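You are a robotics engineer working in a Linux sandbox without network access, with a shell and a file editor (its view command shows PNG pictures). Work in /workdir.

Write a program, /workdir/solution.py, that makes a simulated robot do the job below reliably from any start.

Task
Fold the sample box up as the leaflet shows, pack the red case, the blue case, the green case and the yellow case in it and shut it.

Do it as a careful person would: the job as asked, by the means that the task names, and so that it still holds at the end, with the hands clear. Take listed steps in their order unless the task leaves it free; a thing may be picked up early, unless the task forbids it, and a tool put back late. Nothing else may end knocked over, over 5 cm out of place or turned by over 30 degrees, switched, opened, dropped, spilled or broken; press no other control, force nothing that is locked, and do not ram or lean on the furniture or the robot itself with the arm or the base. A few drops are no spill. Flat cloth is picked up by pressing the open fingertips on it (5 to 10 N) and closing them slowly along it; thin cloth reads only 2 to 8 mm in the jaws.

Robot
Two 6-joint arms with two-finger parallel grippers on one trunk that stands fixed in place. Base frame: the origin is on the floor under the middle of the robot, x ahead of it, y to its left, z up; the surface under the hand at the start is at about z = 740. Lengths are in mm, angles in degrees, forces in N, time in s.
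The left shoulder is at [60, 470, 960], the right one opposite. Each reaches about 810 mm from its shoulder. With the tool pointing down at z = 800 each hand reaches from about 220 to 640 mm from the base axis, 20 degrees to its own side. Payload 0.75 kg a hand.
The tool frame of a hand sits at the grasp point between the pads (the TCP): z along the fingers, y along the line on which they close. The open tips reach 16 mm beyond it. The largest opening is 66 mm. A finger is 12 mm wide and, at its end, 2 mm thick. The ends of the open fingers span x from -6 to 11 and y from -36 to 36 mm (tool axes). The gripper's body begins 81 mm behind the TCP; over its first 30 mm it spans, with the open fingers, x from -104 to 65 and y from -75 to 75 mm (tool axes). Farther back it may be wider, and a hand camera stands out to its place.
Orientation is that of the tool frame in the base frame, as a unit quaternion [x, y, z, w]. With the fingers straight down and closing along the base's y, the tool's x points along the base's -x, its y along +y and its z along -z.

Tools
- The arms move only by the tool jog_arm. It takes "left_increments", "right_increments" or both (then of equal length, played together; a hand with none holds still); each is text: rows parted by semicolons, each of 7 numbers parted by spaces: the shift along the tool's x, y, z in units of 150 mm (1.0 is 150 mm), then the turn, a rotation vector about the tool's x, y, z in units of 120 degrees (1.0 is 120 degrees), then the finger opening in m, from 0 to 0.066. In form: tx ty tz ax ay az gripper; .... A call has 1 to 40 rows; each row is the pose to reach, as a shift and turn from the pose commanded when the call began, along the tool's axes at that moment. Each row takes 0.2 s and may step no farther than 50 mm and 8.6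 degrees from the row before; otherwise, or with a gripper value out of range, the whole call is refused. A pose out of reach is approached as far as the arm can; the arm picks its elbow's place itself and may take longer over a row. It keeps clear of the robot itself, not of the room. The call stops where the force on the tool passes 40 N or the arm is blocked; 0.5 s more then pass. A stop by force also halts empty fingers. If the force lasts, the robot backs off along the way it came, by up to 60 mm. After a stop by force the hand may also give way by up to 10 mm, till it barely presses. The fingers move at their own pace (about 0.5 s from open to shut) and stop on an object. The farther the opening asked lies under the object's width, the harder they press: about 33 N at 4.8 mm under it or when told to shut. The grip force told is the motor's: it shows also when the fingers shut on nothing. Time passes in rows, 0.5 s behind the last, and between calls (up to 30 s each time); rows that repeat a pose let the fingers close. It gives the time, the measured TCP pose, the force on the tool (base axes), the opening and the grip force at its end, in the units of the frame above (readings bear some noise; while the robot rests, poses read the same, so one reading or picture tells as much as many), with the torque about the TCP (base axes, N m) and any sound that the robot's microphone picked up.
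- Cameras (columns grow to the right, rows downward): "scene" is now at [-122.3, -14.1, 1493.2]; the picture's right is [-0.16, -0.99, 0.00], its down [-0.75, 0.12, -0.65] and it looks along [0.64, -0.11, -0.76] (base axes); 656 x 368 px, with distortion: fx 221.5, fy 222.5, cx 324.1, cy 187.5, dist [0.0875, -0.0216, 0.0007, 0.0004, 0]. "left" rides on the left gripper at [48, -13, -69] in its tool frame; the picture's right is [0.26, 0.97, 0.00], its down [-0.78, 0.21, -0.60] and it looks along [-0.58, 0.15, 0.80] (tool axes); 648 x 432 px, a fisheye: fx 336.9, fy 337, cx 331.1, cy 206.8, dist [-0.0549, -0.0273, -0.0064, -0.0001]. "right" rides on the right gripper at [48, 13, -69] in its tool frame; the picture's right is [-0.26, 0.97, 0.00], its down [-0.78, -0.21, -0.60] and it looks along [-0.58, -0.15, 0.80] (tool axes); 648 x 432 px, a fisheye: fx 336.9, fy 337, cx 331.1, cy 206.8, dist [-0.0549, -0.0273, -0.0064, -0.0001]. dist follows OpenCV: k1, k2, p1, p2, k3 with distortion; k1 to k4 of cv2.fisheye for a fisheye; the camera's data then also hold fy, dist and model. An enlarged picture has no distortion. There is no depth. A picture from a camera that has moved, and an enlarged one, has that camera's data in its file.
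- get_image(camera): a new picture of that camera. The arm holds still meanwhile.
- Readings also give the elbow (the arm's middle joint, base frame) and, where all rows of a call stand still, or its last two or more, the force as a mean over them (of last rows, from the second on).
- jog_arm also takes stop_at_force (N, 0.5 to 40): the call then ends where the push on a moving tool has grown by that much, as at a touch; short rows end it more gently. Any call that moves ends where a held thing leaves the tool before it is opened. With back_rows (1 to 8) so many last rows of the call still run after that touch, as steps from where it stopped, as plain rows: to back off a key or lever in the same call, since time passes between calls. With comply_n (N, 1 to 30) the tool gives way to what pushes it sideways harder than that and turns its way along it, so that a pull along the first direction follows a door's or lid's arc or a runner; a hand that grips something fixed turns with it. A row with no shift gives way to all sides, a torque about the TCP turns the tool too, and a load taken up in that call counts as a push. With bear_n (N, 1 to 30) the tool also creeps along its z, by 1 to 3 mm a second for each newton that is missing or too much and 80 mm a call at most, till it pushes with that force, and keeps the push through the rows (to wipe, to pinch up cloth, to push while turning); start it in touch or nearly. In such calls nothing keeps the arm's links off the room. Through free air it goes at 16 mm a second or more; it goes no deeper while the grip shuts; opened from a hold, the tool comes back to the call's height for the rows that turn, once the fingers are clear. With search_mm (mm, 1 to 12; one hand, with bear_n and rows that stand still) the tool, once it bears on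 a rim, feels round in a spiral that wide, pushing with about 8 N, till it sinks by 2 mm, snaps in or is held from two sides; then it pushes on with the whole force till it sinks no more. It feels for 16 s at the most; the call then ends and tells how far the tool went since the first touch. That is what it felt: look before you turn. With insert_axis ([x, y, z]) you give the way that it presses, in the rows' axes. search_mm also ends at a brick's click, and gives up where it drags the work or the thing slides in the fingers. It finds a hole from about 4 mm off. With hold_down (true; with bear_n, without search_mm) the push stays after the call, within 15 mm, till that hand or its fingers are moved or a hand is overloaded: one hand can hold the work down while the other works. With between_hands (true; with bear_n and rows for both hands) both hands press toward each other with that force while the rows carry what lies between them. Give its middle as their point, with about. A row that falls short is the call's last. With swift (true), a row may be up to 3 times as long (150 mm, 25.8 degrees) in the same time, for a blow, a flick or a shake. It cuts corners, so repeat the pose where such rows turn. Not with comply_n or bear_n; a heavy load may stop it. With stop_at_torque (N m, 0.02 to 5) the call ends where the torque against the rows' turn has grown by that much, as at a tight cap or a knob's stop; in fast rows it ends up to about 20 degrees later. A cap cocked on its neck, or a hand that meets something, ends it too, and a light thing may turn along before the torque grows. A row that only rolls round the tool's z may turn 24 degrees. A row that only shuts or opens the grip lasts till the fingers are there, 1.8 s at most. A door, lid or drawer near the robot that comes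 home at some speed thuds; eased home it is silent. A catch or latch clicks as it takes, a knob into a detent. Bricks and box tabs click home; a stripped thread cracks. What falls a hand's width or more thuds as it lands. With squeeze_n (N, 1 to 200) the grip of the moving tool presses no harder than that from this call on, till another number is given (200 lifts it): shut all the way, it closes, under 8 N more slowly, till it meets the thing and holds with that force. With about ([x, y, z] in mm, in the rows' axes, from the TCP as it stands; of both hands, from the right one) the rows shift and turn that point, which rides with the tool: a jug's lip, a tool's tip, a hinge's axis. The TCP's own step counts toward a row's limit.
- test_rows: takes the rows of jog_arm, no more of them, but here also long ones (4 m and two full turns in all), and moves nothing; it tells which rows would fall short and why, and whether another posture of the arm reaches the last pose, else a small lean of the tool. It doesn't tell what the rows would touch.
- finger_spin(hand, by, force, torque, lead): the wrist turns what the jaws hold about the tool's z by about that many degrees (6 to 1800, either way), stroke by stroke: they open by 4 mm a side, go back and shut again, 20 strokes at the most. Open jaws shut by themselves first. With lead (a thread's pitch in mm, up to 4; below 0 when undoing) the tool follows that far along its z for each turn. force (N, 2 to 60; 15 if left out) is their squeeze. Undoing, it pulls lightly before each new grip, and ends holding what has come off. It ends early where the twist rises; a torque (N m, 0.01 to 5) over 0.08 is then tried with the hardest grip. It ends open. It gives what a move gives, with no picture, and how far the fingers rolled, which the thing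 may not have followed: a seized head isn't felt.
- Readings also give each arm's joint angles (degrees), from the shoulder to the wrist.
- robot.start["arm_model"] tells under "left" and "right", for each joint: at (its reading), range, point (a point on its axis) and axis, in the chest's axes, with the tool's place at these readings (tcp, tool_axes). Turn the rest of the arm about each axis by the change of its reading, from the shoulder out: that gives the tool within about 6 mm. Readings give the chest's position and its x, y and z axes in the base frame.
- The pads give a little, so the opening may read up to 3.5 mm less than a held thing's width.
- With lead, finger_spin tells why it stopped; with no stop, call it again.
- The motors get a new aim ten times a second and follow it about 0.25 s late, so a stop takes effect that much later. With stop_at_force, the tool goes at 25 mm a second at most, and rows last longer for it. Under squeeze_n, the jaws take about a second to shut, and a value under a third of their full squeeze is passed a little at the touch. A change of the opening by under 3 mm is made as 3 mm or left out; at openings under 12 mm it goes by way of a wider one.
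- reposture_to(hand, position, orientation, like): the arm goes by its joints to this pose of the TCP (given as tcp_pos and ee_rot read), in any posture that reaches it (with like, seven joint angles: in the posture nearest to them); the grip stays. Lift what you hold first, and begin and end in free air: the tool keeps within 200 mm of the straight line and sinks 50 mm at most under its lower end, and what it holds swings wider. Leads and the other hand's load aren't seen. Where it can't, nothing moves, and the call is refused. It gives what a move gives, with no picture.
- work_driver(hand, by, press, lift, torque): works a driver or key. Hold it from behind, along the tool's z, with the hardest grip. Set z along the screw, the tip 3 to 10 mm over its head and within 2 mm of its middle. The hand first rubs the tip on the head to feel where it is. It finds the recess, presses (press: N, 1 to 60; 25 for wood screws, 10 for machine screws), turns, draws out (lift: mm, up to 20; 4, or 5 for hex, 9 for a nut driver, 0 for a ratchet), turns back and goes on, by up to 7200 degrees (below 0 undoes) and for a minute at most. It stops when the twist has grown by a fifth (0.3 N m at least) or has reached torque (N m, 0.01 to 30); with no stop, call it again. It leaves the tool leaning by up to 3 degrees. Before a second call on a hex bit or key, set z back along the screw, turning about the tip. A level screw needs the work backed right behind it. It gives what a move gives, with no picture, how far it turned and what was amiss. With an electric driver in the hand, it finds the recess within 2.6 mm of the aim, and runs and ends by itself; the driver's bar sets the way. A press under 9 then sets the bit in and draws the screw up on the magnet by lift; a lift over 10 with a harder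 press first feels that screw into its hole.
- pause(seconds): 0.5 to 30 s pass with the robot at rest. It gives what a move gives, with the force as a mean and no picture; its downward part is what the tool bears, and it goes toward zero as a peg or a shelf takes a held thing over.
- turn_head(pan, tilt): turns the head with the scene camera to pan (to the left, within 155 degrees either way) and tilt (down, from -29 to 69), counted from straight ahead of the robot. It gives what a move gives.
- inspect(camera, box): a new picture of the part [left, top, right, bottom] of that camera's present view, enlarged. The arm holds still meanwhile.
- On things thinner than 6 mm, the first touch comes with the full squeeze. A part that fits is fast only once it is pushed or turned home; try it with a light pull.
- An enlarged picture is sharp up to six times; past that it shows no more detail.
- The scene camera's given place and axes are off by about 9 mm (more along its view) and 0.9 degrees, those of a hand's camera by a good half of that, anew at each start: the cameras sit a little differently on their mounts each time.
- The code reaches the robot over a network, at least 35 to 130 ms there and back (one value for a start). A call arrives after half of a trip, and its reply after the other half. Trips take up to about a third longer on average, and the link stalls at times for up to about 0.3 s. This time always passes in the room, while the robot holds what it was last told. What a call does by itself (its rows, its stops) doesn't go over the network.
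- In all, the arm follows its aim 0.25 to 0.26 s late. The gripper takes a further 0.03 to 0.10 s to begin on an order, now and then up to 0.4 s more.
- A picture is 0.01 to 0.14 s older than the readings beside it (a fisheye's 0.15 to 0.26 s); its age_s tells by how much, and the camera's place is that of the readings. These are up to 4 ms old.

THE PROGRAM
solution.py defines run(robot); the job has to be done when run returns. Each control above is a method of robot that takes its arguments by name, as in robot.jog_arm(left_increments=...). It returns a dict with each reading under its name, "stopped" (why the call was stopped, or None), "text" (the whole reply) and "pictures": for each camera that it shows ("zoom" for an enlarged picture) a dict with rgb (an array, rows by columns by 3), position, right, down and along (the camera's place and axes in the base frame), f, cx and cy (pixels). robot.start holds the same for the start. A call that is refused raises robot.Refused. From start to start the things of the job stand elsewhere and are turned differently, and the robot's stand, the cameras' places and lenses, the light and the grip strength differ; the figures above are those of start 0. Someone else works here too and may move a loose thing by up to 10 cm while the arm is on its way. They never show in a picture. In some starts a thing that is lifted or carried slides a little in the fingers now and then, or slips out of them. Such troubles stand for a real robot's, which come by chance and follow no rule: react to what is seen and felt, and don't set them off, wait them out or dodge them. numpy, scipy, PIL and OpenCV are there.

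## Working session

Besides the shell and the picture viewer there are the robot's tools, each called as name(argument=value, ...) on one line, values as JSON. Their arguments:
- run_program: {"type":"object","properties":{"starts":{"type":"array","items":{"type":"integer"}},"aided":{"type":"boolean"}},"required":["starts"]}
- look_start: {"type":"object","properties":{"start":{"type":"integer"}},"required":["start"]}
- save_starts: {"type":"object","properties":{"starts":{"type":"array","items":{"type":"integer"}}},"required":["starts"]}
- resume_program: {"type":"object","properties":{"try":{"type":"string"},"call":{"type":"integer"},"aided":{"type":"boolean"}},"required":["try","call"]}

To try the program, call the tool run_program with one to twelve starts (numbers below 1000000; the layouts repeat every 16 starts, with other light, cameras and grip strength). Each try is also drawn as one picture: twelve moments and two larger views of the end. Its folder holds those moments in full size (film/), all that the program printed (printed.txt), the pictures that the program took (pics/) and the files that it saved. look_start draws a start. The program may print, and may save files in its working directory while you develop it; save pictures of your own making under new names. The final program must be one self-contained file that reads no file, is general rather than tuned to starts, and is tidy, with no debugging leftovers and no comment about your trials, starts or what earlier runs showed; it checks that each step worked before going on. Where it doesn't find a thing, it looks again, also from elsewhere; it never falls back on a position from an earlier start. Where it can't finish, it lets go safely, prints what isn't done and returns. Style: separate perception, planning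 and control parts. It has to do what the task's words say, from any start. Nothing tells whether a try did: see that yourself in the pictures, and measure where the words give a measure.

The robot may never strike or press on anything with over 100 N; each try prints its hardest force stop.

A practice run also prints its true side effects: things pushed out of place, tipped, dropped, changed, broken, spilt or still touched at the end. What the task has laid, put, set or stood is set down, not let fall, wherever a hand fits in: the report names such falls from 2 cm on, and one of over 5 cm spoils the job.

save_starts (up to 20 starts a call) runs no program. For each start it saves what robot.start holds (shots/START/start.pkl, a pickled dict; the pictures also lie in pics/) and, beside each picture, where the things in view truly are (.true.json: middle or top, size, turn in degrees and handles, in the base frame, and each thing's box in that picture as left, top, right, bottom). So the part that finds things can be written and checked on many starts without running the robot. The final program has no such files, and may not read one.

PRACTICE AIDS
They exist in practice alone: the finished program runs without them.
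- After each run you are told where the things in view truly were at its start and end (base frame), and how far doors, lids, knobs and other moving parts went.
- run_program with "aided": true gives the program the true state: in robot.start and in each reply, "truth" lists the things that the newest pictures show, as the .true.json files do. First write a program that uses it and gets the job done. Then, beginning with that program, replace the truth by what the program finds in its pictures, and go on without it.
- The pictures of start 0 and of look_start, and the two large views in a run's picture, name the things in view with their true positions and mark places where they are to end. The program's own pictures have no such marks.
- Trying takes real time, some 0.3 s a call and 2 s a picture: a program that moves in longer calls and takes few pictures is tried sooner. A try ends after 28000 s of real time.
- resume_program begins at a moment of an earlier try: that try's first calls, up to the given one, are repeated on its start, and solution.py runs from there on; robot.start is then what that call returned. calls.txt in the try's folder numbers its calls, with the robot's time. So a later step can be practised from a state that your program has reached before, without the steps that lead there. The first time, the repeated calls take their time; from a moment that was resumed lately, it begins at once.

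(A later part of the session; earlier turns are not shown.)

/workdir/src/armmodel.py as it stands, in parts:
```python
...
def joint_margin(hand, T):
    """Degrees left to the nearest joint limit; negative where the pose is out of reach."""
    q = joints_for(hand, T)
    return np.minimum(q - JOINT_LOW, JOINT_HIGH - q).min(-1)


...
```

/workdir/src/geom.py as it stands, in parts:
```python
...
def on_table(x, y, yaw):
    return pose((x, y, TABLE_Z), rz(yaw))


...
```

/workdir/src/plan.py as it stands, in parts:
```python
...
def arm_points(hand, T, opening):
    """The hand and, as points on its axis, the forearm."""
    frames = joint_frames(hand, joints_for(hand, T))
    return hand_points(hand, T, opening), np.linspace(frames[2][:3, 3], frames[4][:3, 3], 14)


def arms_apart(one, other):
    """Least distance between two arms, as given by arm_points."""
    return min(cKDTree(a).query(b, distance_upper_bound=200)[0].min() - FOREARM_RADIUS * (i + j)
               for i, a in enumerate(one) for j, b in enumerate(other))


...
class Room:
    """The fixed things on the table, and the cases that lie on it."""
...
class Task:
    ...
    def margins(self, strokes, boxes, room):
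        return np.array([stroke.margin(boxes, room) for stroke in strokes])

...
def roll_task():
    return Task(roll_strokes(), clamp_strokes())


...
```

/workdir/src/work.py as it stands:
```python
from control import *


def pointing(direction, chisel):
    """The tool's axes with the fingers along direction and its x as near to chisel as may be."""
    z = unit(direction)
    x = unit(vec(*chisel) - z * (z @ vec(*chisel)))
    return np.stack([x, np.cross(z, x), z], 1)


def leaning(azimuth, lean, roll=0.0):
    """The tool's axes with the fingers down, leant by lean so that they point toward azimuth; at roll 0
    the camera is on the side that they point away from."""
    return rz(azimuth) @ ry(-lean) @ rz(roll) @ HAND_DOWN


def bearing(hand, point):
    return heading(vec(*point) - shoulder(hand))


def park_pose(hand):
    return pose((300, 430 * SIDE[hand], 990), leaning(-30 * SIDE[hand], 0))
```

```bash
cd /workdir; sed -n 331,620p src/plan.py
```

```text
    """With the shut fingers behind the lid, stand the back wall up and carry the lid over and down."""
    for hand, along, lean, flip in variants((0, -30, 30), (0, 15, -15)):
        def at(point, push=(0, 0, 0), pace=12, rest=0):
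            return Way(jaws(point, -1, -48, -3, flip, lean), 0, push, pace, rest)

        def behind(back, lid, r, pace=12):
            torque = crease_torque("lid", 90) - 65 * sin(lid)
            return at(behind_lid(back, lid, r), ry(-back - lid) @ (0, 0, torque / r), pace)
        shut = behind_lid(90, 90, radius - 6)
        yield Stroke(hand, crease_frame("back", along), cost=abs(lean) + abs(along) / 3,
                     hover=[at(behind_lid(30, 0, 190))],
                     fold=[at(behind_lid(26, 0, 120))] + [behind(a, 0, r) for a, r in ((45, 105), (60, 100), (75, 90))]
                     + [behind(90, a, radius - 8 + a / 8) for a in np.linspace(0, 58, 6)],
                     low=[behind(90, 67, radius, 5)],
                     press=[at(shut, (-1, 0, -6), 3), at(shut, (-2, 0, -12), 3, 2)],
                     leave=[at(shut, pace=3), at(shut + (0, 12), pace=4), at(shut + (12, 60))])


def wall_strokes(force=22):
    """Press on the top of the front wall, leaning away from the lid; then push the edge of the lid's flap
    in over the wall with the upright back of a finger."""
    for hand, along, lean, flip in variants((0, -40, 40), (0, 15, -15)):
        def at(shift, tilt, push=(0, 0, 0), pace=4, rest=0):
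            return Way(jaws(vec(0, WALL_H + CARD / 2) + shift, -1, -tilt, 0, flip, lean), 0, push, pace, rest)
        yield Stroke(hand, crease_frame("front", along), cost=abs(lean) / 3 + abs(along) / 5, hover=[at((-5, 9), 42)],
                     press=[at((-5, 0), 42, (-3, 0, -force / 2)), at((-5, 0), 42, (-6, 0, -force), rest=1)],
                     off=[at((-5, 0), 42, (0, 0, -5)), at((3, 5), 42), at((40, 12), 42, pace=10), at((40, 6), 22, pace=10)],
                     brace=[at((x, 6), 22, (-push, 0, 0), 4) for x, push in ((10, 0), (2, 1), (-6, 2.5), (-13, 3.5))],
                     leave=[at((0, 8), 22), at((25, 20), 22, pace=8)])


LEANS = [(0, 0)] + [(azimuth, lean) for lean in (15, 30) for azimuth in range(0, 360, 45)]


def hold_strokes(spots, force=22):
    """Press the card on the table with the shut fingers."""
    for hand, spot, (azimuth, lean), roll in itertools.product(SIDE, spots, LEANS, (0, 90, 180, 270)):
        R = leaning(azimuth, lean, roll)
        T = tip_at((*spot, CARD + TIP_HALF_WIDTH * abs(R[2, 0])), R)
        yield Stroke(hand, cost=lean / 3 + 3 * spots.index(spot), hover=[Way(raised(T, 9), 0)],
                     press=[Way(T, force=(0, 0, -force), pace=4, rest=1)], leave=[Way(raised(T, 15), pace=5)])


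def slide_strokes(force=13):
    """Press on the card with both tips of the open fingers, to slide and turn it."""
    spots = (0, 100, 190, 150)
    for hand, spot, azimuth, lean in itertools.product(SIDE, spots, range(0, 360, 45), (0, 20, -20, 35, -35)):
        R = leaning(azimuth, lean)
        T = tip_at((0, spot, CARD + TIP_HALF_WIDTH * abs(R[2, 0])), R)
        yield Stroke(hand, cost=abs(lean) / 3 + spots.index(spot), hover=[Way(raised(T, 9), 50)],
                     press=[Way(T, force=(0, 0, -force), pace=4, rest=1)])


def clamp_strokes(force=22):
    """Pinch a side at its foot so that it stands upright, and press the box on the table."""
    for side in ("side+", "side-"):
        for hand, (along, away), flip in itertools.product(SIDE, ((45, 0), (34, 15), (18, 28)), (1, -1)):
            lean = -away if "+" in side else away

            def at(x, z, opening):
                return jaws((x, z), -1, 3, opening, flip, lean)
            yield Stroke(hand, crease_frame(side, along), cost=abs(lean) / 3,
                         hover=[Way(at(-8, 52, 36), 36)],
                         reach=[Way(at(-8, 4, 36), pace=10)],
                         pinch=[Way(at(-CARD / 2, 4, CARD), 0, pace=4, rest=4)],
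                         press=[Way(at(-CARD / 2, CARD / 2, CARD), force=(0, 0, -force), pace=4, rest=1)],
                         leave=[Way(at(-CARD / 2, 5, CARD), pace=4), Way(at(-8, 6, 20), 20, rest=1),
                                Way(at(-8, 52, 20), pace=12)])


CASE_LEANS = (0, 10, -10, 20, -20, 35, -35, 50, -50)


def case_grip(lean):
    """The tool in a case's frame, closing along its x."""
    return tip_at((0, 0, 5 + TIP_HALF_WIDTH * abs(sin(lean))), leaning(90, lean))


def packed_pose(colour):
    return pose((*CASE_SPOTS[colour], CARD))


def put_strokes(colour, hand):
    for lean, yaw in itertools.product(CASE_LEANS[:5], (0, 180)):
        T = packed_pose(colour) @ pose(R=rz(yaw)) @ case_grip(lean)
        yield Stroke(hand, cost=abs(lean), put=[Way(T, 52)])


class Task:
    """The ways in which one hand may do a piece of work, and in which the other may hold the box meanwhile.
    clear(stroke) tells whether a holder keeps off the box."""

    def __init__(self, workers, holders=(), clear=lambda stroke: True):
        self.workers, self.holders = list(workers), list(holders)
        self.clear = functools.cache(clear)
        self.apart = functools.cache(hands_apart)

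    def margins(self, strokes, boxes, room):
        return np.array([stroke.margin(boxes, room) for stroke in strokes])

    def go_together(self, worker, holder, box):
        if worker.hand == holder.hand or not self.clear(holder) or self.apart(worker, holder) < 23:
            return False
        held = arm_points(holder.hand, box @ holder.runs["press"][-1].tool, 0)
        return all(arms_apart(held, arm_points(worker.hand, box @ T, opening)) > 22 for T, opening in worker.keys)

    def choices(self, boxes, room, least):
        """For each of the box's poses in turn: the best worker and holder, or None."""
        def ranked(strokes, margin):
            good = np.flatnonzero(margin >= least)
            return [strokes[i] for i in sorted(good, key=lambda i: strokes[i].cost - min(margin[i], 25))]
        working = self.margins(self.workers, boxes, room)
        holding = self.margins(self.holders, boxes, room)
        for k, box in enumerate(boxes):
            holders = ranked(self.holders, holding[:, k]) if self.holders else [None]
            yield next(((worker, holder) for worker in ranked(self.workers, working[:, k]) for holder in holders
                        if holder is None or self.go_together(worker, holder, box)), None)


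def blank_shadow(angles):
    return Shadow(rim_points(angles)[::2], lambda points: points[:, :2])


def slide_between(start, boxes, f):
    """The poses that a fraction f of straight slides from one pose of the box leads to."""
    a = vec(*start[:2, 3], heading(start[:, 0]))
    return np.array([on_table(*(a + f * (vec(*box[:2, 3], heading(box[:, 0])) - a))) for box in boxes])


def find_place(task, later, box, angles, room, first_yaw):
    """Where to slide the box to for a task, and for as many of the later ones as may be.
    Returns the pose and the cases that are in the way."""
    yaw = heading(box[:, 0])
    yaws = {yaw} | {y for y in first_yaw + np.arange(-24, 25, 8.0) if abs(y) < max(abs(yaw), 10) and abs(y - yaw) > 4}
    places = np.array(list(itertools.product(np.arange(280, 490, 12.5), np.arange(-215, 130, 15.0), yaws)))
    boxes = np.array([on_table(*place) for place in places])
    blank = blank_shadow(angles)
    keep = (room.clearance(boxes, blank) > 8) & (task.margins(task.workers, boxes, room).max(0) >= 8)
    places, boxes = places[keep], boxes[keep]
    if not len(boxes):
        raise Failed("there is no place where the hands reach the box")
    blocked = room.in_the_way(boxes, blank, 24)
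    passable = np.ones(len(boxes), bool)
    for f in np.linspace(0, 1, 8)[1:-1]:
        between = slide_between(box, boxes, f)
        passable &= room.clearance(between, blank) > min(room.clearance(box[None], blank)[0] - 2, 4)
        blocked |= room.in_the_way(between, blank, 8)
    cost = (0.5 * np.linalg.norm(places[:, :2] - box[:2, 3], axis=1) + 2 * np.abs(places[:, 2]) + 70 * blocked.sum(1)
            + 4 * np.maximum(22 - task.margins(task.workers, boxes, room).max(0), 0))
    for rank, other in enumerate(later):
        cost += 50 / (1 + rank / 3) * (other.margins(other.workers, boxes, room).max(0) < 14)
    order = [k for k in np.argsort(cost) if passable[k]]
    for least in (14, 8):
        for first in range(0, len(order), 120):
            batch = order[first:first + 120]
            for k, chosen in zip(batch, task.choices(boxes[batch], room, least)):
                if chosen:
                    return boxes[k], [colour for colour, hit in zip(room.cases, blocked[k]) if hit]
    raise Failed("there is no place where the hands reach the box")


def sweep_between(hand, a, b):
    """Poses from a to b with the tip on a straight line, turned as the joints would turn."""
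    q, tips = [joints_for(hand, T) for T in (a, b)], [apply(T, TIP) for T in (a, b)]
    count = int(max(np.abs(q[1] - q[0]).max() / 20, np.linalg.norm(tips[1] - tips[0]) / 45)) + 1
    return [tip_at(tips[0] + f * (tips[1] - tips[0]), tool_at(hand, q[0] + f * (q[1] - q[0]))[:3, :3])
            for f in np.arange(1, count) / count] + [b]


def find_route(hand, start, goal, height, room_at):
    """Poses that lift a hand, carry it over and lower it. room_at(pose) is below 0 where it would be too near to something."""
    best = (-np.inf,)
    for top in TABLE_Z + height + np.array([0, 60, 120]):
        a, b = raised_to(start, top), raised_to(goal, top)
        enough = min(0, room_at(a) - 3, room_at(b) - 3) if top == TABLE_Z + height else 0
        detours = [[pose(rz(azimuth) @ (130, 0, 0)) @ end] for azimuth in range(0, 360, 45) for end in (b, a)]
        for detour in [[]] + detours:
            corners = [a, *detour, b]
            poses = [a] + [T for pair in zip(corners, corners[1:]) for T in sweep_between(hand, *pair)]
            least = 0.0
            for T in poses:
                least = min(least, room_at(T), 20 * joint_margin(hand, T))
                if least < min(best[0], -8):
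                    break
            if least >= max(enough, -8):
                return poses + [goal]
            if least > best[0]:
                best = (least, poses + [goal])
    return best[1]


def find_case_move(case, targets, room_at):
    """The hand and the grip (the tool in the case's frame) that take a case to the first of the targets that
    any grip serves. room_at(hand, pose, opening) is below 0 where a hand would be too near to something."""
    def usable(hand, T):
        return all(joint_margin(hand, P) > 4 and room_at(hand, P, 58) > 0 for P in (T, raised(T, 65), T @ pose((0, 0, -60))))

    picks = [(hand, quarter, lean) for lean in CASE_LEANS for hand in SIDE for quarter in (0, 90, 180, 270)
             if usable(hand, case @ pose(R=rz(quarter)) @ case_grip(lean))]
    for target in targets:
        moves = []
        for (hand, quarter, lean), half in itertools.product(picks, (0, 180)):
            pick, put = (T @ case_grip(lean) for T in (case @ pose(R=rz(quarter)), target @ pose(R=rz(half))))
            if joint_margin(hand, put) > 4:
                swing = np.abs(joints_for(hand, put) - joints_for(hand, pick)).max()
                margin = min(joint_margin(hand, pick), joint_margin(hand, put), 12)
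                moves.append((abs(lean) + swing / 15 - margin, len(moves), hand, pick, put))
        for _, _, hand, pick, put in sorted(moves):
            if room_at(hand, put, 50) > 0 and joint_margin(hand, raised(put, 65)) > 4:
                return hand, pick, put
    return None


def spare_places(colour, boxes, angles, room):
    """Poses at which a case lies handy and out of the way of the box at these poses, the best first."""
    xy = np.array(list(itertools.product(np.arange(300, 520, 20.0), np.arange(-500, 501, 20.0))))
    rim = cKDTree(np.vstack([apply(box, rim_points(angles))[:, :2] for box in boxes]))
    from_box = rim.query(xy)[0]
    free = (from_box > 60) & (room.free(xy) > 80)
    for box in boxes:
        free &= distance_to_block((xy - box[:2, 3]) @ box[:2, :2], vec(-140, INNER_END_V), vec(140, FLAP_END_V)) > 0
    for other, case in room.cases.items():
        free &= (np.linalg.norm(xy - case[:2, 3], axis=1) > 90) | (other == colour)
    here = room.cases[colour][:2, 3]
    cost = 0.2 * np.linalg.norm(xy - here, axis=1) - np.minimum(from_box, 130) + 0.3 * np.abs(xy[:, 0] - 380)
    return [on_table(*xy[k], yaw) for k in np.argsort(cost) if free[k] for yaw in (0, 90)][:80]


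class Flap:
    """A flap that is folded up from the table: its width, the places along it to work at, the angle to
    sweep it to and the force to press it with, the least angle to rest at, and where to hold the card."""

    def __init__(self, width, alongs, end, press, enough, spots):
        self.width, self.alongs, self.end, self.press, self.enough, self.spots = width, alongs, end, press, enough, spots


ON_FLOOR = [(0, 45), (0, -45), (0, 100), (0, -100)]
ON_LID = [(0, 190), (0, 150), (0, 230), (40, 150), (-40, 150), (0, 100)]
FLAPS = {**{"side" + tag: Flap(WALL_H, (-55, 0, 55), 139, 10, 72, ON_FLOOR) for tag in "+-"},
         **{"wing" + tag: Flap(37.5, (205, 185, 225), 150, 15, 93, ON_LID) for tag in "+-"},
         "flap": Flap(36, (0, -45, 45), 112, 7, 58, ON_LID)}


@functools.cache
def crack_task(hinge):
    if hinge == "top":
        return Task(crack_strokes(hinge, TOP_V - INNER_END_V, (0,)))
    return Task(crack_strokes(hinge, FLAPS[hinge].width, FLAPS[hinge].alongs))


def keeps_off(states, cases=()):
    """A test whether a stroke keeps off the box in these states, and off these cases in it."""
    return lambda stroke: (all(box_clearance(stroke.points, angles) > 10 for angles in states)
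                           and all(case_clearance(stroke.points, case) > 2.5 for case in cases))


def sweep_task(hinge, angles):
    flap = FLAPS[hinge]
    return Task(sweep_strokes(hinge, flap.width, flap.alongs, max(angles[hinge], 14), flap.end, flap.press),
                hold_strokes(flap.spots), keeps_off([{**angles, hinge: 135}]))


def ear_task(ear, angles):
    """The back ears are turned farther, so that they rest square and let the back wall up."""
    end, height = (139, 8) if "front" in ear else (158, 26)
    return Task(ear_strokes(ear, end, angles[ear], height), hold_strokes([(0, 30), (0, -30), (0, 100), (0, -100)]),
                keeps_off([angles, {**angles, ear: 90}, {**angles, ear: end}]))


@functools.cache
def roll_task():
    return Task(roll_strokes(), clamp_strokes())


@functools.cache
def lid_task():
    return Task(lid_strokes(), wall_strokes())
```

```bash
cd /workdir; cat src/skills.py
```

```text
from plan import *

# ======================================================================================
# Skills
# ======================================================================================


class Cell:
    """The robot, and what its cameras tell."""

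    def __init__(self, robot):
        self.robot = robot
        self.estimate = Estimate(robot.start)
        self.motion = Motion(robot, self.estimate)
        self.hands = self.motion.hands
        self.gains = {}
        self.room = Room(None, {})

    def solids(self):
        return [s for h in self.hands.values() for s in arm_solids(h.name, h.tool, h.width)]

    def picture(self, camera):
        return self.robot.get_image(camera=camera)["pictures"][camera]

    def zoom(self, points, margin=6):
        """An enlarged scene picture that holds these points of the base frame."""
        pixels = project(self.overview, apply(inverse(self.estimate.camera("scene", self.overview)), points))
        size = self.overview["rgb"].shape[1::-1]
        low, high = np.clip(pixels.min(0) - margin, 0, size), np.clip(pixels.max(0) + margin, 0, size)
        return self.robot.inspect(camera="scene", box=[int(v) for v in (*low, *high)])["pictures"]["zoom"]

    def corners(self, names=PANELS):
        poses = panel_poses(self.estimate.angles)
        return np.vstack([apply(self.estimate.box @ poses[n], np.c_[PANELS[n][3], np.zeros(len(PANELS[n][3]))])
                          for n in names])

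    def find_box(self):
        est = self.estimate
        self.robot.turn_head(pan=0, tilt=55)
        self.overview = self.picture("scene")
        place, match = find_blank(self.overview, est.camera("scene", self.overview), self.solids())
        est.reset(est.BOX, place, (30, 30, 5))
        zoom = self.zoom(self.corners(), 10)
        fits = []
        middle = vec(0, (FLAP_END_V + INNER_END_V) / 2, 0)
        state = est.x.copy(), est.cov.copy()
        for guess in (place, vec(*apply(on_table(*place), 2 * middle)[:2], wrap(place[2] + 180))):
            est.x, est.cov = state[0].copy(), state[1].copy()
            est.reset(est.BOX, guess, (30, 30, 5))
            fits.append((est.see_box("scene", zoom, self.solids(), (20, 14, 10, 6, 4, 3, 3)), est.x, est.cov))
        print("blank", place, match, [int(f[0][0]) for f in fits])
        _, est.x, est.cov = max(fits, key=lambda f: f[0][0])
        self.gains["scene"] = colour_gains(zoom, est.camera("scene", zoom), est.box)
        self.first_yaw = est.x[est.BOX][2]

    def look_at_table(self):
        """Find the cases, and the first time also whatever else stands on the table."""
        picture = self.zoom(block((190, 800), (-560, 560), (TABLE_Z,)))
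        camera = self.estimate.camera("scene", picture)
        clear = clear_view(picture, camera, self.solids(), 2)
        found = {colour: find_case(picture, camera, self.gains["scene"], colour, clear) for colour in CASE_SPOTS}
        self.room.cases = {colour: case for colour, case in found.items() if case is not None}
        if self.room.distances is None:
            known = [self.corners([name]) for name in PANELS]
            known += [apply(case, block((-24, 24), (-24, 24), (0, 20))) for case in self.room.cases.values()]
            self.room.distances = find_obstacles(picture, camera, clear, known)

    def see_case(self, colour, hand):
        picture = self.picture(hand)
        camera = self.estimate.camera(hand, picture)
        return find_case(picture, camera, self.gains[hand], colour, clear_view(picture, camera, self.solids(), 2),
                         self.room.cases[colour][:2, 3])


class Hands(Cell):
    """Moves of the hands that every step is made of."""

    def note(self, *a):
        pass

    def room_at(self, hand, tool, opening, gap=12, cases=()):
        """By how many mm a hand at this pose is farther from the box, the cases and the room than it has to be."""
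        points = hand_points(hand, tool, opening)
        return min(box_clearance(apply(inverse(self.estimate.box), points), self.estimate.angles) - gap,
                   self.room.clearance(np.eye(4)[None], Shadow(points - TABLE_Z * UP, lambda p: p[:, :2]))[0] - 4,
                   *(case_clearance(points, case) - 5 for case in cases))

    def travel(self, hand, tool, grip=None, height=110, **options):
        other = next(h for h in self.hands.values() if h.name != hand)
        others = arm_points(other.name, other.tool, other.width)
        opening = max(self.hands[hand].width, grip or 0)

        def room_at(T):
            return min(self.room_at(hand, T, opening), arms_apart(others, arm_points(hand, T, opening)) - 28)
        poses = find_route(hand, self.hands[hand].goal, tool, height, room_at)
        self.motion.move(hand, Way(poses[0], pace=25), *[Way(T, grip, pace=46) for T in poses[1:-1]],
                         Way(poses[-1], grip, pace=25), free=True, **options)

    def park(self, *hands):
        for hand in hands or sorted(SIDE, key=lambda h: -self.hands[h].tip[2]):
            if gap_between(self.hands[hand].goal, park_pose(hand))[0] > 1:
                self.travel(hand, park_pose(hand))

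    def retreat(self):
        """Let go and get both hands clear, wherever they were stopped."""
        for hand in self.hands.values():
            self.motion.reposture(hand.name, raised(hand.read, 8))
        for hand in self.hands.values():
            if hand.tip[2] < TABLE_Z + 110:
                opening = min(hand.width + 12, WIDE_OPEN)
                self.motion.move(hand.name, Way(hand.goal, opening, rest=3), Way(hand.goal @ pose((0, 0, -45)), pace=8))
        self.park()

    def calibrate(self, hand):
        """Look at the flat blank from several sides, to learn where the hand and its camera truly are."""
        est, s = self.estimate, SIDE[hand]
        views = [((0, 20 + 40 * s, 45), 20, 0), ((0, 30 * s, 110), 10, 60), ((0, 60 + 60 * s, 120), 15, -60),
                 ((-20, 60 + 130 * s, 90), -10, 0), ((20, 60 * s, 100), 30, 0)]
        for k, (at, lean, roll) in enumerate(views):
            p = apply(est.box, at)
            p[0] = np.clip(p[0], 300, 440)
            poses = [tip_at(p, leaning(bearing(hand, p), lean + more, roll)) for more in (0, 10, 20, 30)]
            T = next((T for T in poses if joint_margin(hand, T) > 3 and self.room_at(hand, T, WIDE_OPEN) > 0), None)
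            if T is None:
                print("skip view", k)
                continue
            self.travel(hand, T, WIDE_OPEN, height=90)
            picture = self.picture(hand)
            if hand not in self.gains:
                m = est.see_fingers(hand, picture, self.hands[hand].width)
                print("fingers", len(m), np.median(np.abs(m)))
                self.gains[hand] = colour_gains(picture, est.camera(hand, picture), est.box)
                continue
            r = est.see_box(hand, picture, self.solids(), (40, 30, 20, 12, 8, 5, 3, 3) if k < 3 else (16, 10, 6, 3, 3))
            print(hand, k, int(r[0]), r[1], est.x[est.PLAY], est.x[est.BOX])
        self.park(hand)

    def survey(self):
        for hand in SIDE:
            self.motion.reposture(hand, park_pose(hand))
        self.find_box()
        self.look_at_table()
        for hand in SIDE:
            self.calibrate(hand)
        self.room.distances = None
        self.look_at_table()

    def approach(self, stroke):
        way = stroke.first.seen_from(self.estimate.box)
        self.travel(stroke.hand, way.tool, way.grip)

    def aim(self, stroke):
        """Look once more where the box is, and set the hand exactly at the stroke's start."""
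        self.observe(hand=stroke.hand)
        self.motion.move(stroke.hand, stroke.first.seen_from(self.estimate.box), free=True)
        self.motion.settle(stroke.hand)

    def do(self, stroke, *runs, part=slice(None), **options):
        for run in runs:
            self.motion.move(stroke.hand, *[way.seen_from(self.estimate.box) for way in stroke.runs[run][part]], **options)
            self.note(stroke, run)


class Handling(Hands):
    """Moving the cases and the box."""

    def packed(self):
        """The poses in the box frame of the cases that lie well within it."""
        poses = {colour: inverse(self.estimate.box) @ case for colour, case in self.room.cases.items()}
        half = CASE_WIDTH / 2
        corners = block((-half, half), (-half, half), (0,))
        return {colour: pose(CARD * UP) @ T for colour, T in poses.items()
                if not distance_to_block(apply(T, corners)[:, :2], vec(-74, -57), vec(74, 62)).any()}

    def carry(self, colour, targets):
        """Take a case to the first of the targets that a hand can take it to. False if there is none."""
        case = self.room.cases[colour]
        others = [T for name, T in self.room.cases.items() if name != colour]
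        move = find_case_move(case, targets, lambda hand, T, opening: self.room_at(hand, T, opening, 4, others))
        if move is None:
            return False
        name, pick, put = move
        hand, back = self.hands[name], pose((0, 0, -60))
        self.travel(name, pick @ back, 62)
        seen = self.see_case(colour, name)
        if seen is not None and np.linalg.norm(seen[:2, 3] - case[:2, 3]) < 20:
            turned = wrap(heading(seen[:, 0]) - heading(case[:, 0]), 90)
            pick = on_table(*seen[:2, 3], heading(case[:, 0]) + turned) @ inverse(case) @ pick
            self.motion.move(name, Way(pick @ pose((0, 0, -28))), free=True)
            self.motion.settle(name)
            self.motion.move(name, Way(pick, pace=8))
            self.motion.move(name, Way(pick, 0, rest=6), squeeze_n=200)
            print("   grip", colour, name, hand.width, hand.tip - apply(pick, TIP))
            if abs(hand.width - CASE_WIDTH + 1) < 4:
                self.travel(name, raised(put, 62), height=70, carrying=True)
                self.motion.move(name, Way(raised(put, 24), pace=12), free=True, carrying=True)
                self.motion.settle(name, carrying=True)
                self.motion.move(name, Way(put, force=(0, 0, -3), pace=5, rest=1), carrying=True)
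                print("   put", hand.width, hand.tip - apply(put, TIP), hand.felt)
            self.motion.move(name, Way(hand.goal, min(hand.width + 12, WIDE_OPEN), rest=4), Way(raised(hand.goal, 25), pace=8))
        self.park()
        self.observe()
        return True

    def set_aside(self, colour, *boxes):
        """Put a case down within easy reach, out of the way of the box here and at these other poses."""
        if not self.carry(colour, spare_places(colour, [self.estimate.box, *boxes], self.estimate.angles, self.room)):
            raise Failed(f"no hand reaches the {colour} case")

    def slide_box(self, target):
        """Press on the card and slide it."""
        est = self.estimate
        both = np.array([est.box, target])
        clear = keeps_off([est.angles], self.packed().values())
        strokes = [s for s in slide_strokes() if est.angles["back"] < 3 or s.first.tool[1, 3] < WALL_V - 30]
        margins = {s: s.margin(both, self.room).min() for s in strokes}
        ranked = sorted(strokes, key=lambda s: s.cost - 3 * min(margins[s], 25))
        stroke = next((s for s in ranked if margins[s] > 0 and clear(s)), None)
        if stroke is None:
            raise Failed("no hand can slide the box")
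        hand, press = self.hands[stroke.hand], stroke.runs["press"][0]
        self.approach(stroke)
        self.aim(stroke)
        self.do(stroke, "press")
        held, goal = inverse(est.box) @ hand.tool, target @ press.tool
        lead = 4 * unit(goal[:3, 3] - hand.goal[:3, 3])
        for _ in range(3):
            self.motion.move(hand.name, Way(pose(lead) @ goal, force=press.force, pace=12))
            short = ((target @ held)[:3, 3] - hand.tool[:3, 3]) * (1, 1, 0)
            if np.linalg.norm(short) < 4:
                break
            lead += short
        box = hand.tool @ inverse(held)
        here = pose((hand.tool[:3, 3] - goal[:3, 3]) * (1, 1, 0)) @ goal
        self.motion.move(hand.name, Way(here, force=(0, 0, -5)), Way(raised(here, 15), pace=5))
        middle = apply(held, TIP)
        yaw = heading(box[:, 0])
        est.x[est.BOX] = (*(hand.tip - rz(yaw) @ middle)[:2], yaw)
        print("   slid to", est.x[est.BOX], "for", target[:2, 3], heading(target[:, 0]))
        self.park()
        self.observe()

    def arrange(self, task, *later):
        """The worker and the holder for a task. If need be, cases are put out of the way, and the box is
        moved to where the hands reach it, for the later tasks too."""
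        for _ in range(12):
            box = self.estimate.box
            chosen = next(task.choices(box[None], self.room, 4))
            if chosen:
                target = box
                hit = self.room.in_the_way(box[None], chosen[0].shadow, 10)[0]
                blockers = [colour for colour, near in zip(self.room.cases, hit) if near]
            else:
                target, blockers = find_place(task, later, box, self.estimate.angles, self.room.without(self.packed()),
                                              self.first_yaw)
            blockers = [colour for colour in blockers if colour not in self.packed()]
            if blockers:
                self.set_aside(blockers[0], target)
            elif chosen:
                return chosen
            else:
                self.slide_box(target)
        raise Failed("the box would not go to where the hands reach it")


class Job(Handling):
    """The steps of the leaflet. Each is tried until the pictures show it done."""

    def until(self, what, done, step, tries, hinges=()):
        for _ in range(tries):
            if done():
                return
            try:
                step()
                self.park()
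            except Stopped as stop:
                print("   STOP", stop)
                self.retreat()
            self.observe(*hinges)
        if not done():
            raise Failed(what)

    def angle(self, hinge):
        return self.estimate.angles[hinge]

    def crack(self, hinge, *later):
        """Start a flap that lies flat."""
        stroke, _ = self.arrange(crack_task(hinge), *later)
        self.approach(stroke)
        self.aim(stroke)
        self.do(stroke, "press")
        self.do(stroke, "nip", "tilt", squeeze_n=7.5)
        self.do(stroke, "leave")

    def hold(self, holder):
        self.approach(holder)
        self.aim(holder)
        if "pinch" in holder.runs:
            self.do(holder, "reach")
            self.do(holder, "pinch", squeeze_n=15)
        self.do(holder, "press")

    def release(self, worker, holder):
        self.do(worker, "leave")
        self.park(worker.hand)
        self.do(holder, "leave")

    def fold(self, task, *later):
        """Fold a part beyond its place and keep it there a while, so that the crease sets."""
        worker, holder = self.arrange(task, *later)
        self.hold(holder)
        self.approach(worker)
        self.aim(worker)
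        self.do(worker, *(run for run in ("fold", "press") if run in worker.runs))
        self.motion.pause(6)
        self.release(worker, holder)

    def fold_flap(self, hinge, *later):
        def step():
            if self.angle(hinge) < 11:
                self.crack(hinge, sweep_task(hinge, self.estimate.angles), *later)
            else:
                self.fold(sweep_task(hinge, self.estimate.angles), *later)
        self.until(f"the {hinge} is not up", lambda: self.angle(hinge) > FLAPS[hinge].enough, step, 10, [hinge])

    def fold_ear(self, ear, *later):
        self.until(f"the {ear} is not in", lambda: self.angle(ear) > (70 if "front" in ear else 86),
                   lambda: self.fold(ear_task(ear, self.estimate.angles), *later), 4, [ear])

    def roll_front(self):
        worker, holder = self.arrange(roll_task())
        self.hold(holder)
        self.approach(worker)
        self.aim(worker)
        self.motion.clicks = 0
        self.do(worker, "fold", squeeze_n=200)
        for part in ((0, 2), (2, 4), (4, 6), (6, 7), (7, 9)):
            self.do(worker, "roll", part=slice(*part))
        self.do(worker, "swing")
        for squeeze in (6, 5, 7):
            if self.motion.clicks:
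                break
            self.do(worker, "loosen")
            self.do(worker, "pinch", squeeze_n=squeeze)
            self.do(worker, "click")
        self.release(worker, holder)

    def press_ridge(self):
        stroke, _ = self.arrange(Task(ridge_strokes()))
        self.approach(stroke)
        self.aim(stroke)
        self.do(stroke, "press", "leave")
        self.seated = self.motion.clicks > 0

    def fold_front(self):
        def rolled():
            return self.angle("front") > 80 and self.angle("top") + self.angle("inner") > 165

        def step():
            if rolled():
                self.press_ridge()
            elif self.angle("front") + self.angle("top") + self.angle("inner") < 11:
                self.crack("top", roll_task())
            else:
                self.roll_front()
        self.seated = False
        self.until("the front wall is not locked", lambda: rolled() and self.seated, step, 10, ["front", "top", "inner"])

    def pack(self, colour, *later):
        def step():
            if colour not in self.room.cases:
                raise Failed(f"the {colour} case is not to be seen")
            side = "left" if (inverse(self.estimate.box) @ self.room.cases[colour])[1, 3] > 0 else "right"
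            self.arrange(Task(put_strokes(colour, side)), *later)
            if not self.carry(colour, [self.estimate.box @ packed_pose(colour)]):
                self.set_aside(colour)
        self.until(f"the {colour} case is not packed", lambda: colour in self.packed(), step, 7)

    def raise_back(self):
        """Lift the lid by its flap so that a finger gets under it, and stand the back wall up with it."""
        angles = self.estimate.angles
        clear = keeps_off([{**angles, "back": back} for back in (60, 96)], self.packed().values())
        holders = list(hold_strokes([(0, -30), (0, -10)]))
        scoop = Task(back_strokes(), holders, clear)
        if angles["back"] < 3:
            worker, holder = self.arrange(Task(lift_strokes(angles["flap"], 40), holders, clear), scoop, lid_task())
            self.hold(holder)
            self.approach(worker)
            self.aim(worker)
            self.do(worker, "pinch", "lift", squeeze_n=200)
        else:
            worker, holder = self.arrange(scoop, lid_task())
            self.hold(holder)
            self.approach(worker)
            self.aim(worker)
            self.do(worker, "fold")
            self.motion.pause(5)
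        self.release(worker, holder)

    def lower_lid(self, hand):
        """Bring the lid to where the edge of its flap is just above the front wall."""
        for _ in range(5):
            self.observe("back", "lid")
            short = 71 - (self.angle("back") + self.angle("lid") - 90)
            print("   lid short", short)
            if abs(short) < 1.3:
                return
            self.motion.move(hand.name, Way(raised(hand.goal, -np.clip(1.3 * short, -6, 6)), force=hand.force, pace=2))

    def close_lid(self):
        worker, holder = self.arrange(lid_task())
        lid, pusher = self.hands[worker.hand], self.hands[holder.hand]
        self.hold(holder)
        self.approach(worker)
        self.aim(worker)
        self.do(worker, "fold")
        self.do(holder, "off")
        self.do(worker, "low")
        self.lower_lid(lid)
        self.do(holder, "brace")
        height = lid.tip[2]
        for k in range(8):
            self.motion.move(lid.name, Way(raised(lid.goal, -4), force=(0, 0, -3), pace=2))
            self.note(worker, "tuck")
            if height - lid.tip[2] > 12:
                break
            if k >= 3:
                self.motion.move(pusher.name, Way(raised(pusher.goal, 5), force=pusher.force, pace=2))
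        self.do(holder, "leave")
        self.do(worker, "press")
        self.motion.pause(3)
        self.do(worker, "leave")

    def shut_lid(self):
        def shut():
            return self.angle("back") > 82 and self.angle("back") + self.angle("lid") > 176
        self.until("the lid is not shut", shut, lambda: self.raise_back() if self.angle("back") < 25 else self.close_lid(),
                   7, ["back", "lid", "flap"])

    def steps(self):
        sides = [crack_task("side-"), crack_task("side+")]
        front = [crack_task("top"), roll_task()]
        lid = [crack_task("wing-"), crack_task("wing+"), crack_task("flap"), lid_task()]
        return ([("side+", lambda: self.fold_flap("side+", sides[0], *front)),
                 ("side-", lambda: self.fold_flap("side-", *front))]
                + [(ear, lambda ear=ear: self.fold_ear(ear, *front)) for ear in ("back ear+", "back ear-", "front ear+", "front ear-")]
                + [("front", self.fold_front)]
                + [(colour, lambda colour=colour: self.pack(colour, *lid)) for colour in CASE_SPOTS]
                + [(hinge, lambda k=k, hinge=hinge: self.fold_flap(hinge, *lid[k + 1:])) for k, hinge in enumerate(("wing-", "wing+", "flap"))]
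                + [("lid", self.shut_lid)])
```

```bash
cd /workdir; cat dev/harness.py; cat dev/r5.py; cat solution.py; ls runs | tail -12
```

```text
import sys, os, pickle, time, builtins, traceback
sys.path.insert(0,'/workdir/src')
from skills import *
np.set_printoptions(precision=1, suppress=True, linewidth=170)
OUT=open('out.txt','w')
def log(*a): builtins._print(*[round(float(v),2) if isinstance(v,(float,np.floating)) else v for v in a],file=OUT,flush=True)
if not hasattr(builtins,'_print'): builtins._print=builtins.print
builtins.print=log
TRUE={'front wall':'front','wall top':'top','inner wall':'inner','back wall':'back','lid':'lid','lid flap':'flap'}
for w,t in (('left','-'),('right','+')):
    TRUE.update({w+' side':'side'+t,w+' front ear':'front ear'+t,w+' back ear':'back ear'+t,w+' lid wing':'wing'+t})
class Proxy:
    def __init__(s,robot,n=0): s.r=robot; s.n=n; s.start=robot.start; s.Refused=robot.Refused; s.truth={}; s.fresh={}; s.note(robot.start); s.hist=[]
    def note(s,r):
        s.fresh={}
        for t in r.get('truth',[]): s.truth[t['name']]=t; s.fresh[t['name']]=t
    def __getattr__(s,k):
        f=getattr(s.r,k)
        def g(**kw):
            s.n+=1; r=f(**kw); s.note(r); return r
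        return g
    def angles(s): return {TRUE[n[11:]]:round(t['now'],1) for n,t in s.fresh.items() if n[11:] in TRUE and n.startswith('sample box')}
    def box(s):
        t=s.fresh.get('sample box'); return t and (t['centre'],t['yaw'],t['tilt'])
def checkpoint(c,name):
    r=c.robot; c.robot=c.motion.robot=None
    pickle.dump((c,r.n),open(f'cp_{name}.pkl','wb')); c.robot=c.motion.robot=r
    log('CHECKPOINT',name,'call',r.n)
def restore(robot,path):
    c,n=pickle.load(open('/workdir/runs/'+path,'rb')); c.robot=c.motion.robot=Proxy(robot,n); CELL.append(c); return c
CELL=[]
SHOTS=[]
def shot(c,label='',cam='scene',pts=None):
    if cam=='scene': pic=c.zoom(c.corners() if pts is None else pts,8)
    else: pic=c.picture(cam)
    im=cv2.resize((255*(pic['rgb']/255)**.75).astype('u1'),(520,320),interpolation=cv2.INTER_AREA).copy(); cv2.putText(im,label,(5,18),0,.55,(255,255,0),2); SHOTS.append(im)
    S=SHOTS[-9:]; S=S+[im*0]*(-len(S)%3)
    cv2.imwrite('sheet.png',np.vstack([np.hstack(S[i:i+3]) for i in range(0,len(S),3)])[...,::-1])
def state(c,h,label=''):
    H=c.hands[h]; B=inverse(c.estimate.box)
    log(label,h,'tip',apply(B,H.tip),'goal',apply(B@H.goal,TIP),'F',B[:3,:3]@H.felt,'w',H.width,{k:v for k,v in c.robot.angles().items() if abs(v)>.25},c.robot.box())
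def guarded(f):
    def run(robot):
        try: f(robot)
        except Exception: log(traceback.format_exc())
        if CELL: checkpoint(CELL[-1],'end')
    return run
def sync(c,label='',show=False):
    """box pose from the scene camera, hinge angles from the truth"""
    est=c.estimate
    pic=c.zoom(c.corners(),10)
    for n,t in c.robot.truth.items():
        if n[11:] in TRUE and n.startswith('sample box'): est.expect(TRUE[n[11:]],t['now'],0.05)
    est.box_may_have_moved(8,3)
    r=est.see_box('scene',pic,c.solids(),(24,16,10,6,4,3,3))
    print('sync',label,int(r[0]),r[1],est.x[est.BOX],c.robot.box(),' '.join('%s:%d'%(k.replace('front ear','fe').replace('back ear','be'),round(v)) for k,v in est.angles.items() if abs(v)>1.6))
    if show: keep(pic,label)
    return est.box
def keep(pic,label):
    im=cv2.resize((255*(pic['rgb']/255)**.75).astype('u1'),(520,320),interpolation=cv2.INTER_AREA).copy(); cv2.putText(im,label,(5,18),0,.55,(255,255,0),2); SHOTS.append(im)
    S=SHOTS[-9:]; S=S+[im*0]*(-len(S)%3)
    cv2.imwrite('sheet.png',np.vstack([np.hstack(S[i:i+3]) for i in range(0,len(S),3)])[...,::-1])
def cheat(c):
    b=c.robot.truth['sample box']; c.estimate.reset(c.estimate.BOX,(b['centre'][0]+4,b['centre'][1]+1,b['yaw']),(3,3,1))
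SERVO=[]
_take=Motion.take
def take(self,reply):
    _take(self,reply)
    for n,h in self.hands.items():
        if h.command is not None and not reply.get('stopped'): SERVO.append((n,h.command.copy(),h.read.copy(),h.felt.copy(),vec(*reply[n+'_moment']),vec(*reply[n+'_joint angles'])))
    return reply
WATCH=[]
def peek(c,names):
    c.zoom(c.corners(names),2); A=c.robot.angles()
    return {n:A.get(n) for n in names}
def note(c,stroke,run):
    H=c.hands[stroke.hand]; C=inverse(c.estimate.box@stroke.frame)
    print('  ',stroke.hand[0],run,'tip',apply(C,H.tip),'off',apply(C,H.tip)-apply(C@H.goal,TIP),'F',C[:3,:3]@H.felt,'w',H.width,c.motion.reply.get('heard') or '',peek(c,WATCH) if WATCH else '')
DATA=[]
GROUPS=(['side+','front ear+','back ear+','front','top','inner'],['side-','front ear-','back ear-','back'],['lid','wing+','wing-','flap'])
def true_angles(c): return {TRUE[n[11:]]:t['now'] for n,t in c.robot.truth.items() if n[11:] in TRUE and n.startswith('sample box')}
def record(c,cam,pic,hinges,hand):
    est=c.estimate
    DATA.append(dict(cam=cam,n=c.robot.n,pic={k:v for k,v in pic.items() if k!='rgb'},hinges=hinges,hand=hand,x=est.x.copy(),cov=est.cov.copy(),solids=c.solids(),
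        angles=true_angles(c),box=c.robot.truth['sample box'],cases=dict(c.room.cases),tools={h.name:(h.read,h.width) for h in c.hands.values()}))
    pickle.dump((DATA,est.mount,c.gains),open('data.pkl','wb'))
def short(A): return ' '.join('%s:%d'%(k.replace('front ear','fe').replace('back ear','be'),round(v)) for k,v in A.items() if abs(v)>1.6)
def observe(c,*hinges,hand=None):
    est=c.estimate
    if hinges:
        for names in GROUPS: c.zoom(c.corners(names),2)
    pic=c.zoom(np.vstack([c.corners(),apply(est.box,rim_points(true_angles(c)))]),14); record(c,'scene',pic,hinges,hand)
    for n,a in true_angles(c).items(): est.expect(n,a,0.05)
    b=c.robot.truth['sample box']; t=vec(*b['centre'][:2],b['yaw'])
    if not hasattr(c,'bias'): c.bias=est.x[est.BOX]-t
    est.reset(est.BOX,t+c.bias,(4,4,1.5))
    r=est.see_box('scene',pic,c.solids(),(6,4,3,3))
    if hinges or not hand: print('sync',int(r[0]),r[1],est.x[est.BOX],'err',est.x[est.BOX]-t-c.bias,'tilt',b['tilt'],short(est.angles))
    if hand: record(c,hand,c.picture(hand),hinges,hand)
    if all(gap_between(h.goal,park_pose(h.name))[0]<5 for h in c.hands.values()): c.look_at_table()
def dev(c):
    c.__class__=Job; Job.note=note; Job.observe=observe
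    return c
def watch(*n): WATCH[:]=n
def go(c,first=None,last=None):
    names=[n for n,_ in c.steps()]
    for name,step in c.steps()[names.index(first) if first else 0:names.index(last)+1 if last else None]:
        print('==',name,'t',c.motion.reply['time_s']); step(); checkpoint(c,name.replace(' ','_'))
import sys,pickle,glob,os,time; sys.path.insert(0,'/workdir/src')
import skills,work; work.Cell=skills.Cell
from skills import *
np.set_printoptions(precision=0,suppress=True,linewidth=150)
def study(d):
    c,n=pickle.load(open(d+'/cp_end.pkl','rb')); V=pickle.load(open(d+'/views.pkl','rb')); est=c.estimate
    pic=V['table']; cam=est.camera('scene',pic); clear=clear_view(pic,cam,c.solids(),2)
    cases={col:find_case(pic,cam,c.gains['scene'],col,clear) for col in CASE_SPOTS}
    known=[c.corners([n]) for n in PANELS]+[apply(T,block((-23,23),(-23,23),(0,20))) for T in cases.values()]
    room=Room(find_obstacles(pic,cam,clear,known),cases); box=est.box; A=dict(est.angles); y0=est.x[est.BOX][2]
    out=[d[-8:]+str(est.x[est.BOX])]
    front=[crack_task('top'),roll_task()]; lid=[crack_task("wing-"), crack_task("wing+"), crack_task("flap"), lid_task()]
    def arrange(name,task,*later):
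        nonlocal box
        t=time.time()
        if next(task.choices(box[None],room,4)): return
        try: box,bl=find_place(task,later,box,A,room,y0)
        except Failed as e: out.append(name+' FAIL'); return
        out.append('%s %s %s %.0fs'%(name,vec(*box[:2,3],heading(box[:,0])),''.join(b[0] for b in bl),time.time()-t))
        for b in bl: room.cases.pop(b)
    def flap(h,rest,*later):
        arrange('crack '+h,crack_task(h),sweep_task(h,A),*later); arrange('sweep '+h,sweep_task(h,A),*later); A[h]=rest
    flap('side+',80,crack_task('side-'),*front); flap('side-',80,*front)
    for e in ("back ear+", "back ear-", "front ear+", "front ear-"): arrange(e,ear_task(e,A),*front); A[e]=85
    arrange('top',front[0],front[1]); arrange('roll',front[1]); A.update(front=90,top=90,inner=90); A['side+']=A['side-']=90; arrange('ridge',Task(ridge_strokes()))
    for col in CASE_SPOTS: arrange(col,Task(put_strokes(col,'right' if col in('red','blue') else 'left')),*lid)
    room.cases={}
    flap('wing-',100,*lid[1:]); flap('wing+',100,*lid[2:]); flap('flap',70,*lid[3:])
    clear=keeps_off([{**A,'back':b} for b in (60,96)],[packed_pose(k) for k in CASE_SPOTS]); H=list(hold_strokes([(0,-30),(0,-10)])); scoop=Task(back_strokes(),H,clear)
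    arrange('lift',Task(lift_strokes(70,40),H,clear),scoop,lid_task()); arrange('scoop',scoop,lid_task()); A['back']=40; arrange('lid',lid_task())
    return '; '.join(out)
from multiprocessing import Pool
for r in Pool(6).map(study,sorted(glob.glob('/workdir/runs/071_*'))): print(r)
import sys; sys.path.insert(0,'/workdir/dev')
from harness import *
@guarded
def run(robot):
    c=Cell(Proxy(robot)); CELL.append(c)
    c.survey()
    for h in SIDE: c.calibrate(h)
    z=c.zoom(block((180,800),(-560,560),(740,)))
    out=dict(table=z,overview=c.overview,cases={})
    for n,t in list(c.robot.truth.items()):
        if n.endswith(' case') and not n.startswith('goal'): out['cases'][n[:-5]]=(t,c.zoom(vec(*t['centre'])+block((-50,50),(-50,50),(0,))))
    out['truth']=c.robot.truth
    pickle.dump(out,open('views.pkl','wb'))
    print(c.estimate.x[c.estimate.BOX],c.robot.truth['sample box'])
064_start10
065_start10
066_start10
067_start10
068_start10
069_start10
071_start0
071_start1
071_start12
071_start2
071_start5
071_start9
```

```bash
cd /workdir; cat > dev/r6.py <<'E'
import sys,pickle,glob,os,time; sys.path.insert(0,'/workdir/src')
from skills import *
np.set_printoptions(precision=0,suppress=True,linewidth=150)
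room=Room(np.full((len(MAP_X),len(MAP_Y)),200.),{})
task=roll_task()
box=on_table(371,3,-15)
W=task.margins(task.workers,box[None],room)[:,0]; H=task.margins(task.holders,box[None],room)[:,0]
print(W); print(H)
for w,mw in zip(task.workers,W):
    if mw<0: continue
    print('w',w.hand,w.cost,[round(float(joint_margin(w.hand,box@T))) for T,_ in w.keys])
    for h,mh in zip(task.holders,H):
        if mh<0 or h.hand==w.hand: continue
        held = arm_points(h.hand, box @ h.runs["press"][-1].tool, 0)
        print('   ',h.hand,h.frame[:2,3],round(mh),round(task.apart(w,h),1),min(arms_apart(held, arm_points(w.hand, box @ T, o)) for T,o in w.keys))
for w in task.workers: print(w.hand,[round(float(joint_margin(w.hand,box@T))) for T,_ in w.keys])
E
python3 dev/r6.py; grep -n "def roll_strokes" -A45 src_old/plan.py | head -80
```

```text
[-58. -58. -60. -60. -66. -65. -32.  19. -91. -84. -29.  29.]
[-44. -31.  -1.   2.   7.   8. -45. -45. -46. -46. -50. -50.  38.  38.  43.  42.  40.  40. -11. -13. -46. -46. -51. -50.]
w right 0 [25, 21, 23, 25, 21, 20, 18, 9, 22, 30, 28, 18, 24, 29]
    left [92. 34.] 2 9.0 9.018462978400892
    left [92. 18.] 7 4.7 4.728681660362074
    left [92. 18.] 8 15.7 15.664421961632256
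    left [-92.  45.] 38 6.0 6.024648189299429
    left [-92.  45.] 38 5.6 5.589358121485314
    left [-92.  34.] 43 10.4 10.418154520440025
    left [-92.  34.] 42 5.7 5.749170443588426
    left [-92.  18.] 40 16.5 16.511239601728292
    left [-92.  18.] 40 14.0 13.982741388476361
w right 15 [40, 32, 35, 36, 35, 33, 32, 30, 30, 27, 23, 13, 19, 24]
    left [92. 34.] 2 8.8 8.767243925423626
    left [92. 18.] 7 3.5 1.1529204248674034
    left [92. 18.] 8 14.6 14.60264420813703
    left [-92.  45.] 38 8.4 8.368329350484395
    left [-92.  45.] 38 6.1 6.075190435044631
    left [-92.  34.] 43 9.4 9.36081101349529
    left [-92.  34.] 42 6.9 6.948189678646196
    left [-92.  18.] 40 15.6 15.561746439143748
    left [-92.  18.] 40 12.7 12.74640716299588
left [-11, -16, -15, -14, -13, -14, -14, -12, -10, -10, -10, 4, -11, -6]
left [-11, -16, -15, -14, -13, -14, -14, -12, -10, -10, -10, 2, -11, -6]
left [-10, -17, -16, -14, -13, -14, -14, -12, -11, -11, 2, 13, 8, 12]
left [-10, -17, -15, -14, -13, -14, -14, -12, -10, -10, 0, 12, 6, 11]
left [-19, -17, -15, -15, -15, -14, -14, -12, -11, -11, -11, -12, -11, -7]
left [-19, -17, -15, -14, -15, -14, -14, -12, -11, -11, -11, -12, -11, -7]
right [24, 19, 21, 25, 21, 20, 17, -8, 22, 29, 28, 18, 24, 29]
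right [25, 21, 23, 25, 21, 20, 18, 9, 22, 30, 28, 18, 24, 29]
right [-9, -18, -20, -21, -23, -26, -27, -4, 15, 23, 30, 21, 26, 31]
right [-6, -16, -18, -19, -21, -24, -25, -5, 15, 23, 30, 20, 26, 31]
right [23, 33, 36, 31, 23, 23, 19, -7, 25, 27, 24, 14, 20, 25]
right [40, 32, 35, 36, 35, 33, 32, 30, 30, 27, 23, 13, 19, 24]
191:def roll_strokes(start=16, tilt=50):
192-    """Scoop up the front wall with the upper finger and roll its inner wall over, while the lower finger
193-    backs it from outside; the jaws end shut on the foot of both."""
194-    ramp = vec(sin(tilt - 24), cos(tilt - 24))
195-    for hand, along, lean, flip in variants((0,), (0, 15, -15)):
196-        def upper(point, opening, push=0.0):
197-            return Way(jaws(point, -1, -tilt, opening, flip, lean), opening, (-push, 0, 0), pace=6)
198-
199-        def both(top, inner, radius, slope, slack):
200-            point = on_inner_wall(90, top, inner, INNER_V - INNER_END_V - radius)
201-            opening = (CARD / 2 + slack - point[0]) / cos(slope)
202-            push = ry(-90 - top - inner) @ vec(0.3, 0, 1) * 290 / (radius + 8)
203-            return Way(jaws(point, -1, -slope, opening, flip, lean), opening, push, pace=3)
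204-        end = on_inner_wall(0, 1, start, 0)
205-        scoop = [upper(on_inner_wall(*angles, 0) - grip * ramp, 0, 1.5) for angles, grip in
206-                 (((0, 1, start), end[1] - 1), ((6, 5, 22), 13), ((14, 10, 28), 15), ((30, 10, 30), 16))]
207-        rise = [upper(on_inner_wall(front, 10, 28, from_end), opening, 2.5)
208-                for front, from_end, opening in ((45, 14, 0), (60, 20, 0), (74, 29, 10), (86, 35, 20))]
209-        roll = [both(*state) for state in ((10, 24, 8, 50, 4), (28, 25, 8.5, 48, 4), (45, 26, 9, 42, 3), (62, 27, 10, 35, 3),
210-                                           (78, 28, 11, 28, 3), (96, 30, 12, 20, 3), (97, 42, 20, 14, 3), (97, 52, 29, 8, 3),
211-                                           (97, 58, 36, 3, 3))]
212-        home = jaws((-8, 10), -1, 0, 9.5, flip, lean)
213-        yield Stroke(hand, crease_frame("front", along), cost=abs(lean),
214-                     hover=[upper((end[0] + 8, 11), 0)],
215-                     fold=[upper((end[0] + 8, 1.5), 0)] + scoop + rise, roll=roll,
216-                     shut=[Way(home, 0, pace=2, rest=3)],
217-                     leave=[Way(home, 40, rest=1), Way(raised(home, 50), pace=12)])
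218-
219-
220-def lift_strokes(flap, angle=30):
221-    """Pinch the standing lid flap and raise the lid by it, so that the back wall stays off the table."""
222-    for hand, along, lean, flip in variants((0, -45, 45), (0, 15, -15)):
223-        def at(back, opening, up=0.0):
224-            frame = crease_frame("flap", along, {"back": back})
225-            point = (ry(-flap) @ (20 + up, 0, -opening / 2))[::2]
226-            T = frame @ jaws(point, 1, flap - 90, opening, flip, lean)
227-            return inverse(crease_frame("flap", along)) @ T
228-        yield Stroke(hand, crease_frame("flap", along), cost=abs(lean) + abs(along) / 9,
229-                     hover=[Way(at(0, 36, 26), 36)],
230-                     pinch=[Way(at(0, 36), pace=10), Way(at(0, CARD), 0, rest=3)],
231-                     lift=[Way(at(a, CARD), pace=12) for a in (angle / 3, angle / 1.5, angle, angle / 1.5, angle * 0.42)],
232-                     leave=[Way(at(angle * 0.42, 30), 30, rest=1), Way(at(angle * 0.42, 30, 35))])
233-
234-
235-def behind_lid(back, lid, radius):
236-    """In the back wall's crease frame: (x, z) of a point on the outside of the lid."""
```

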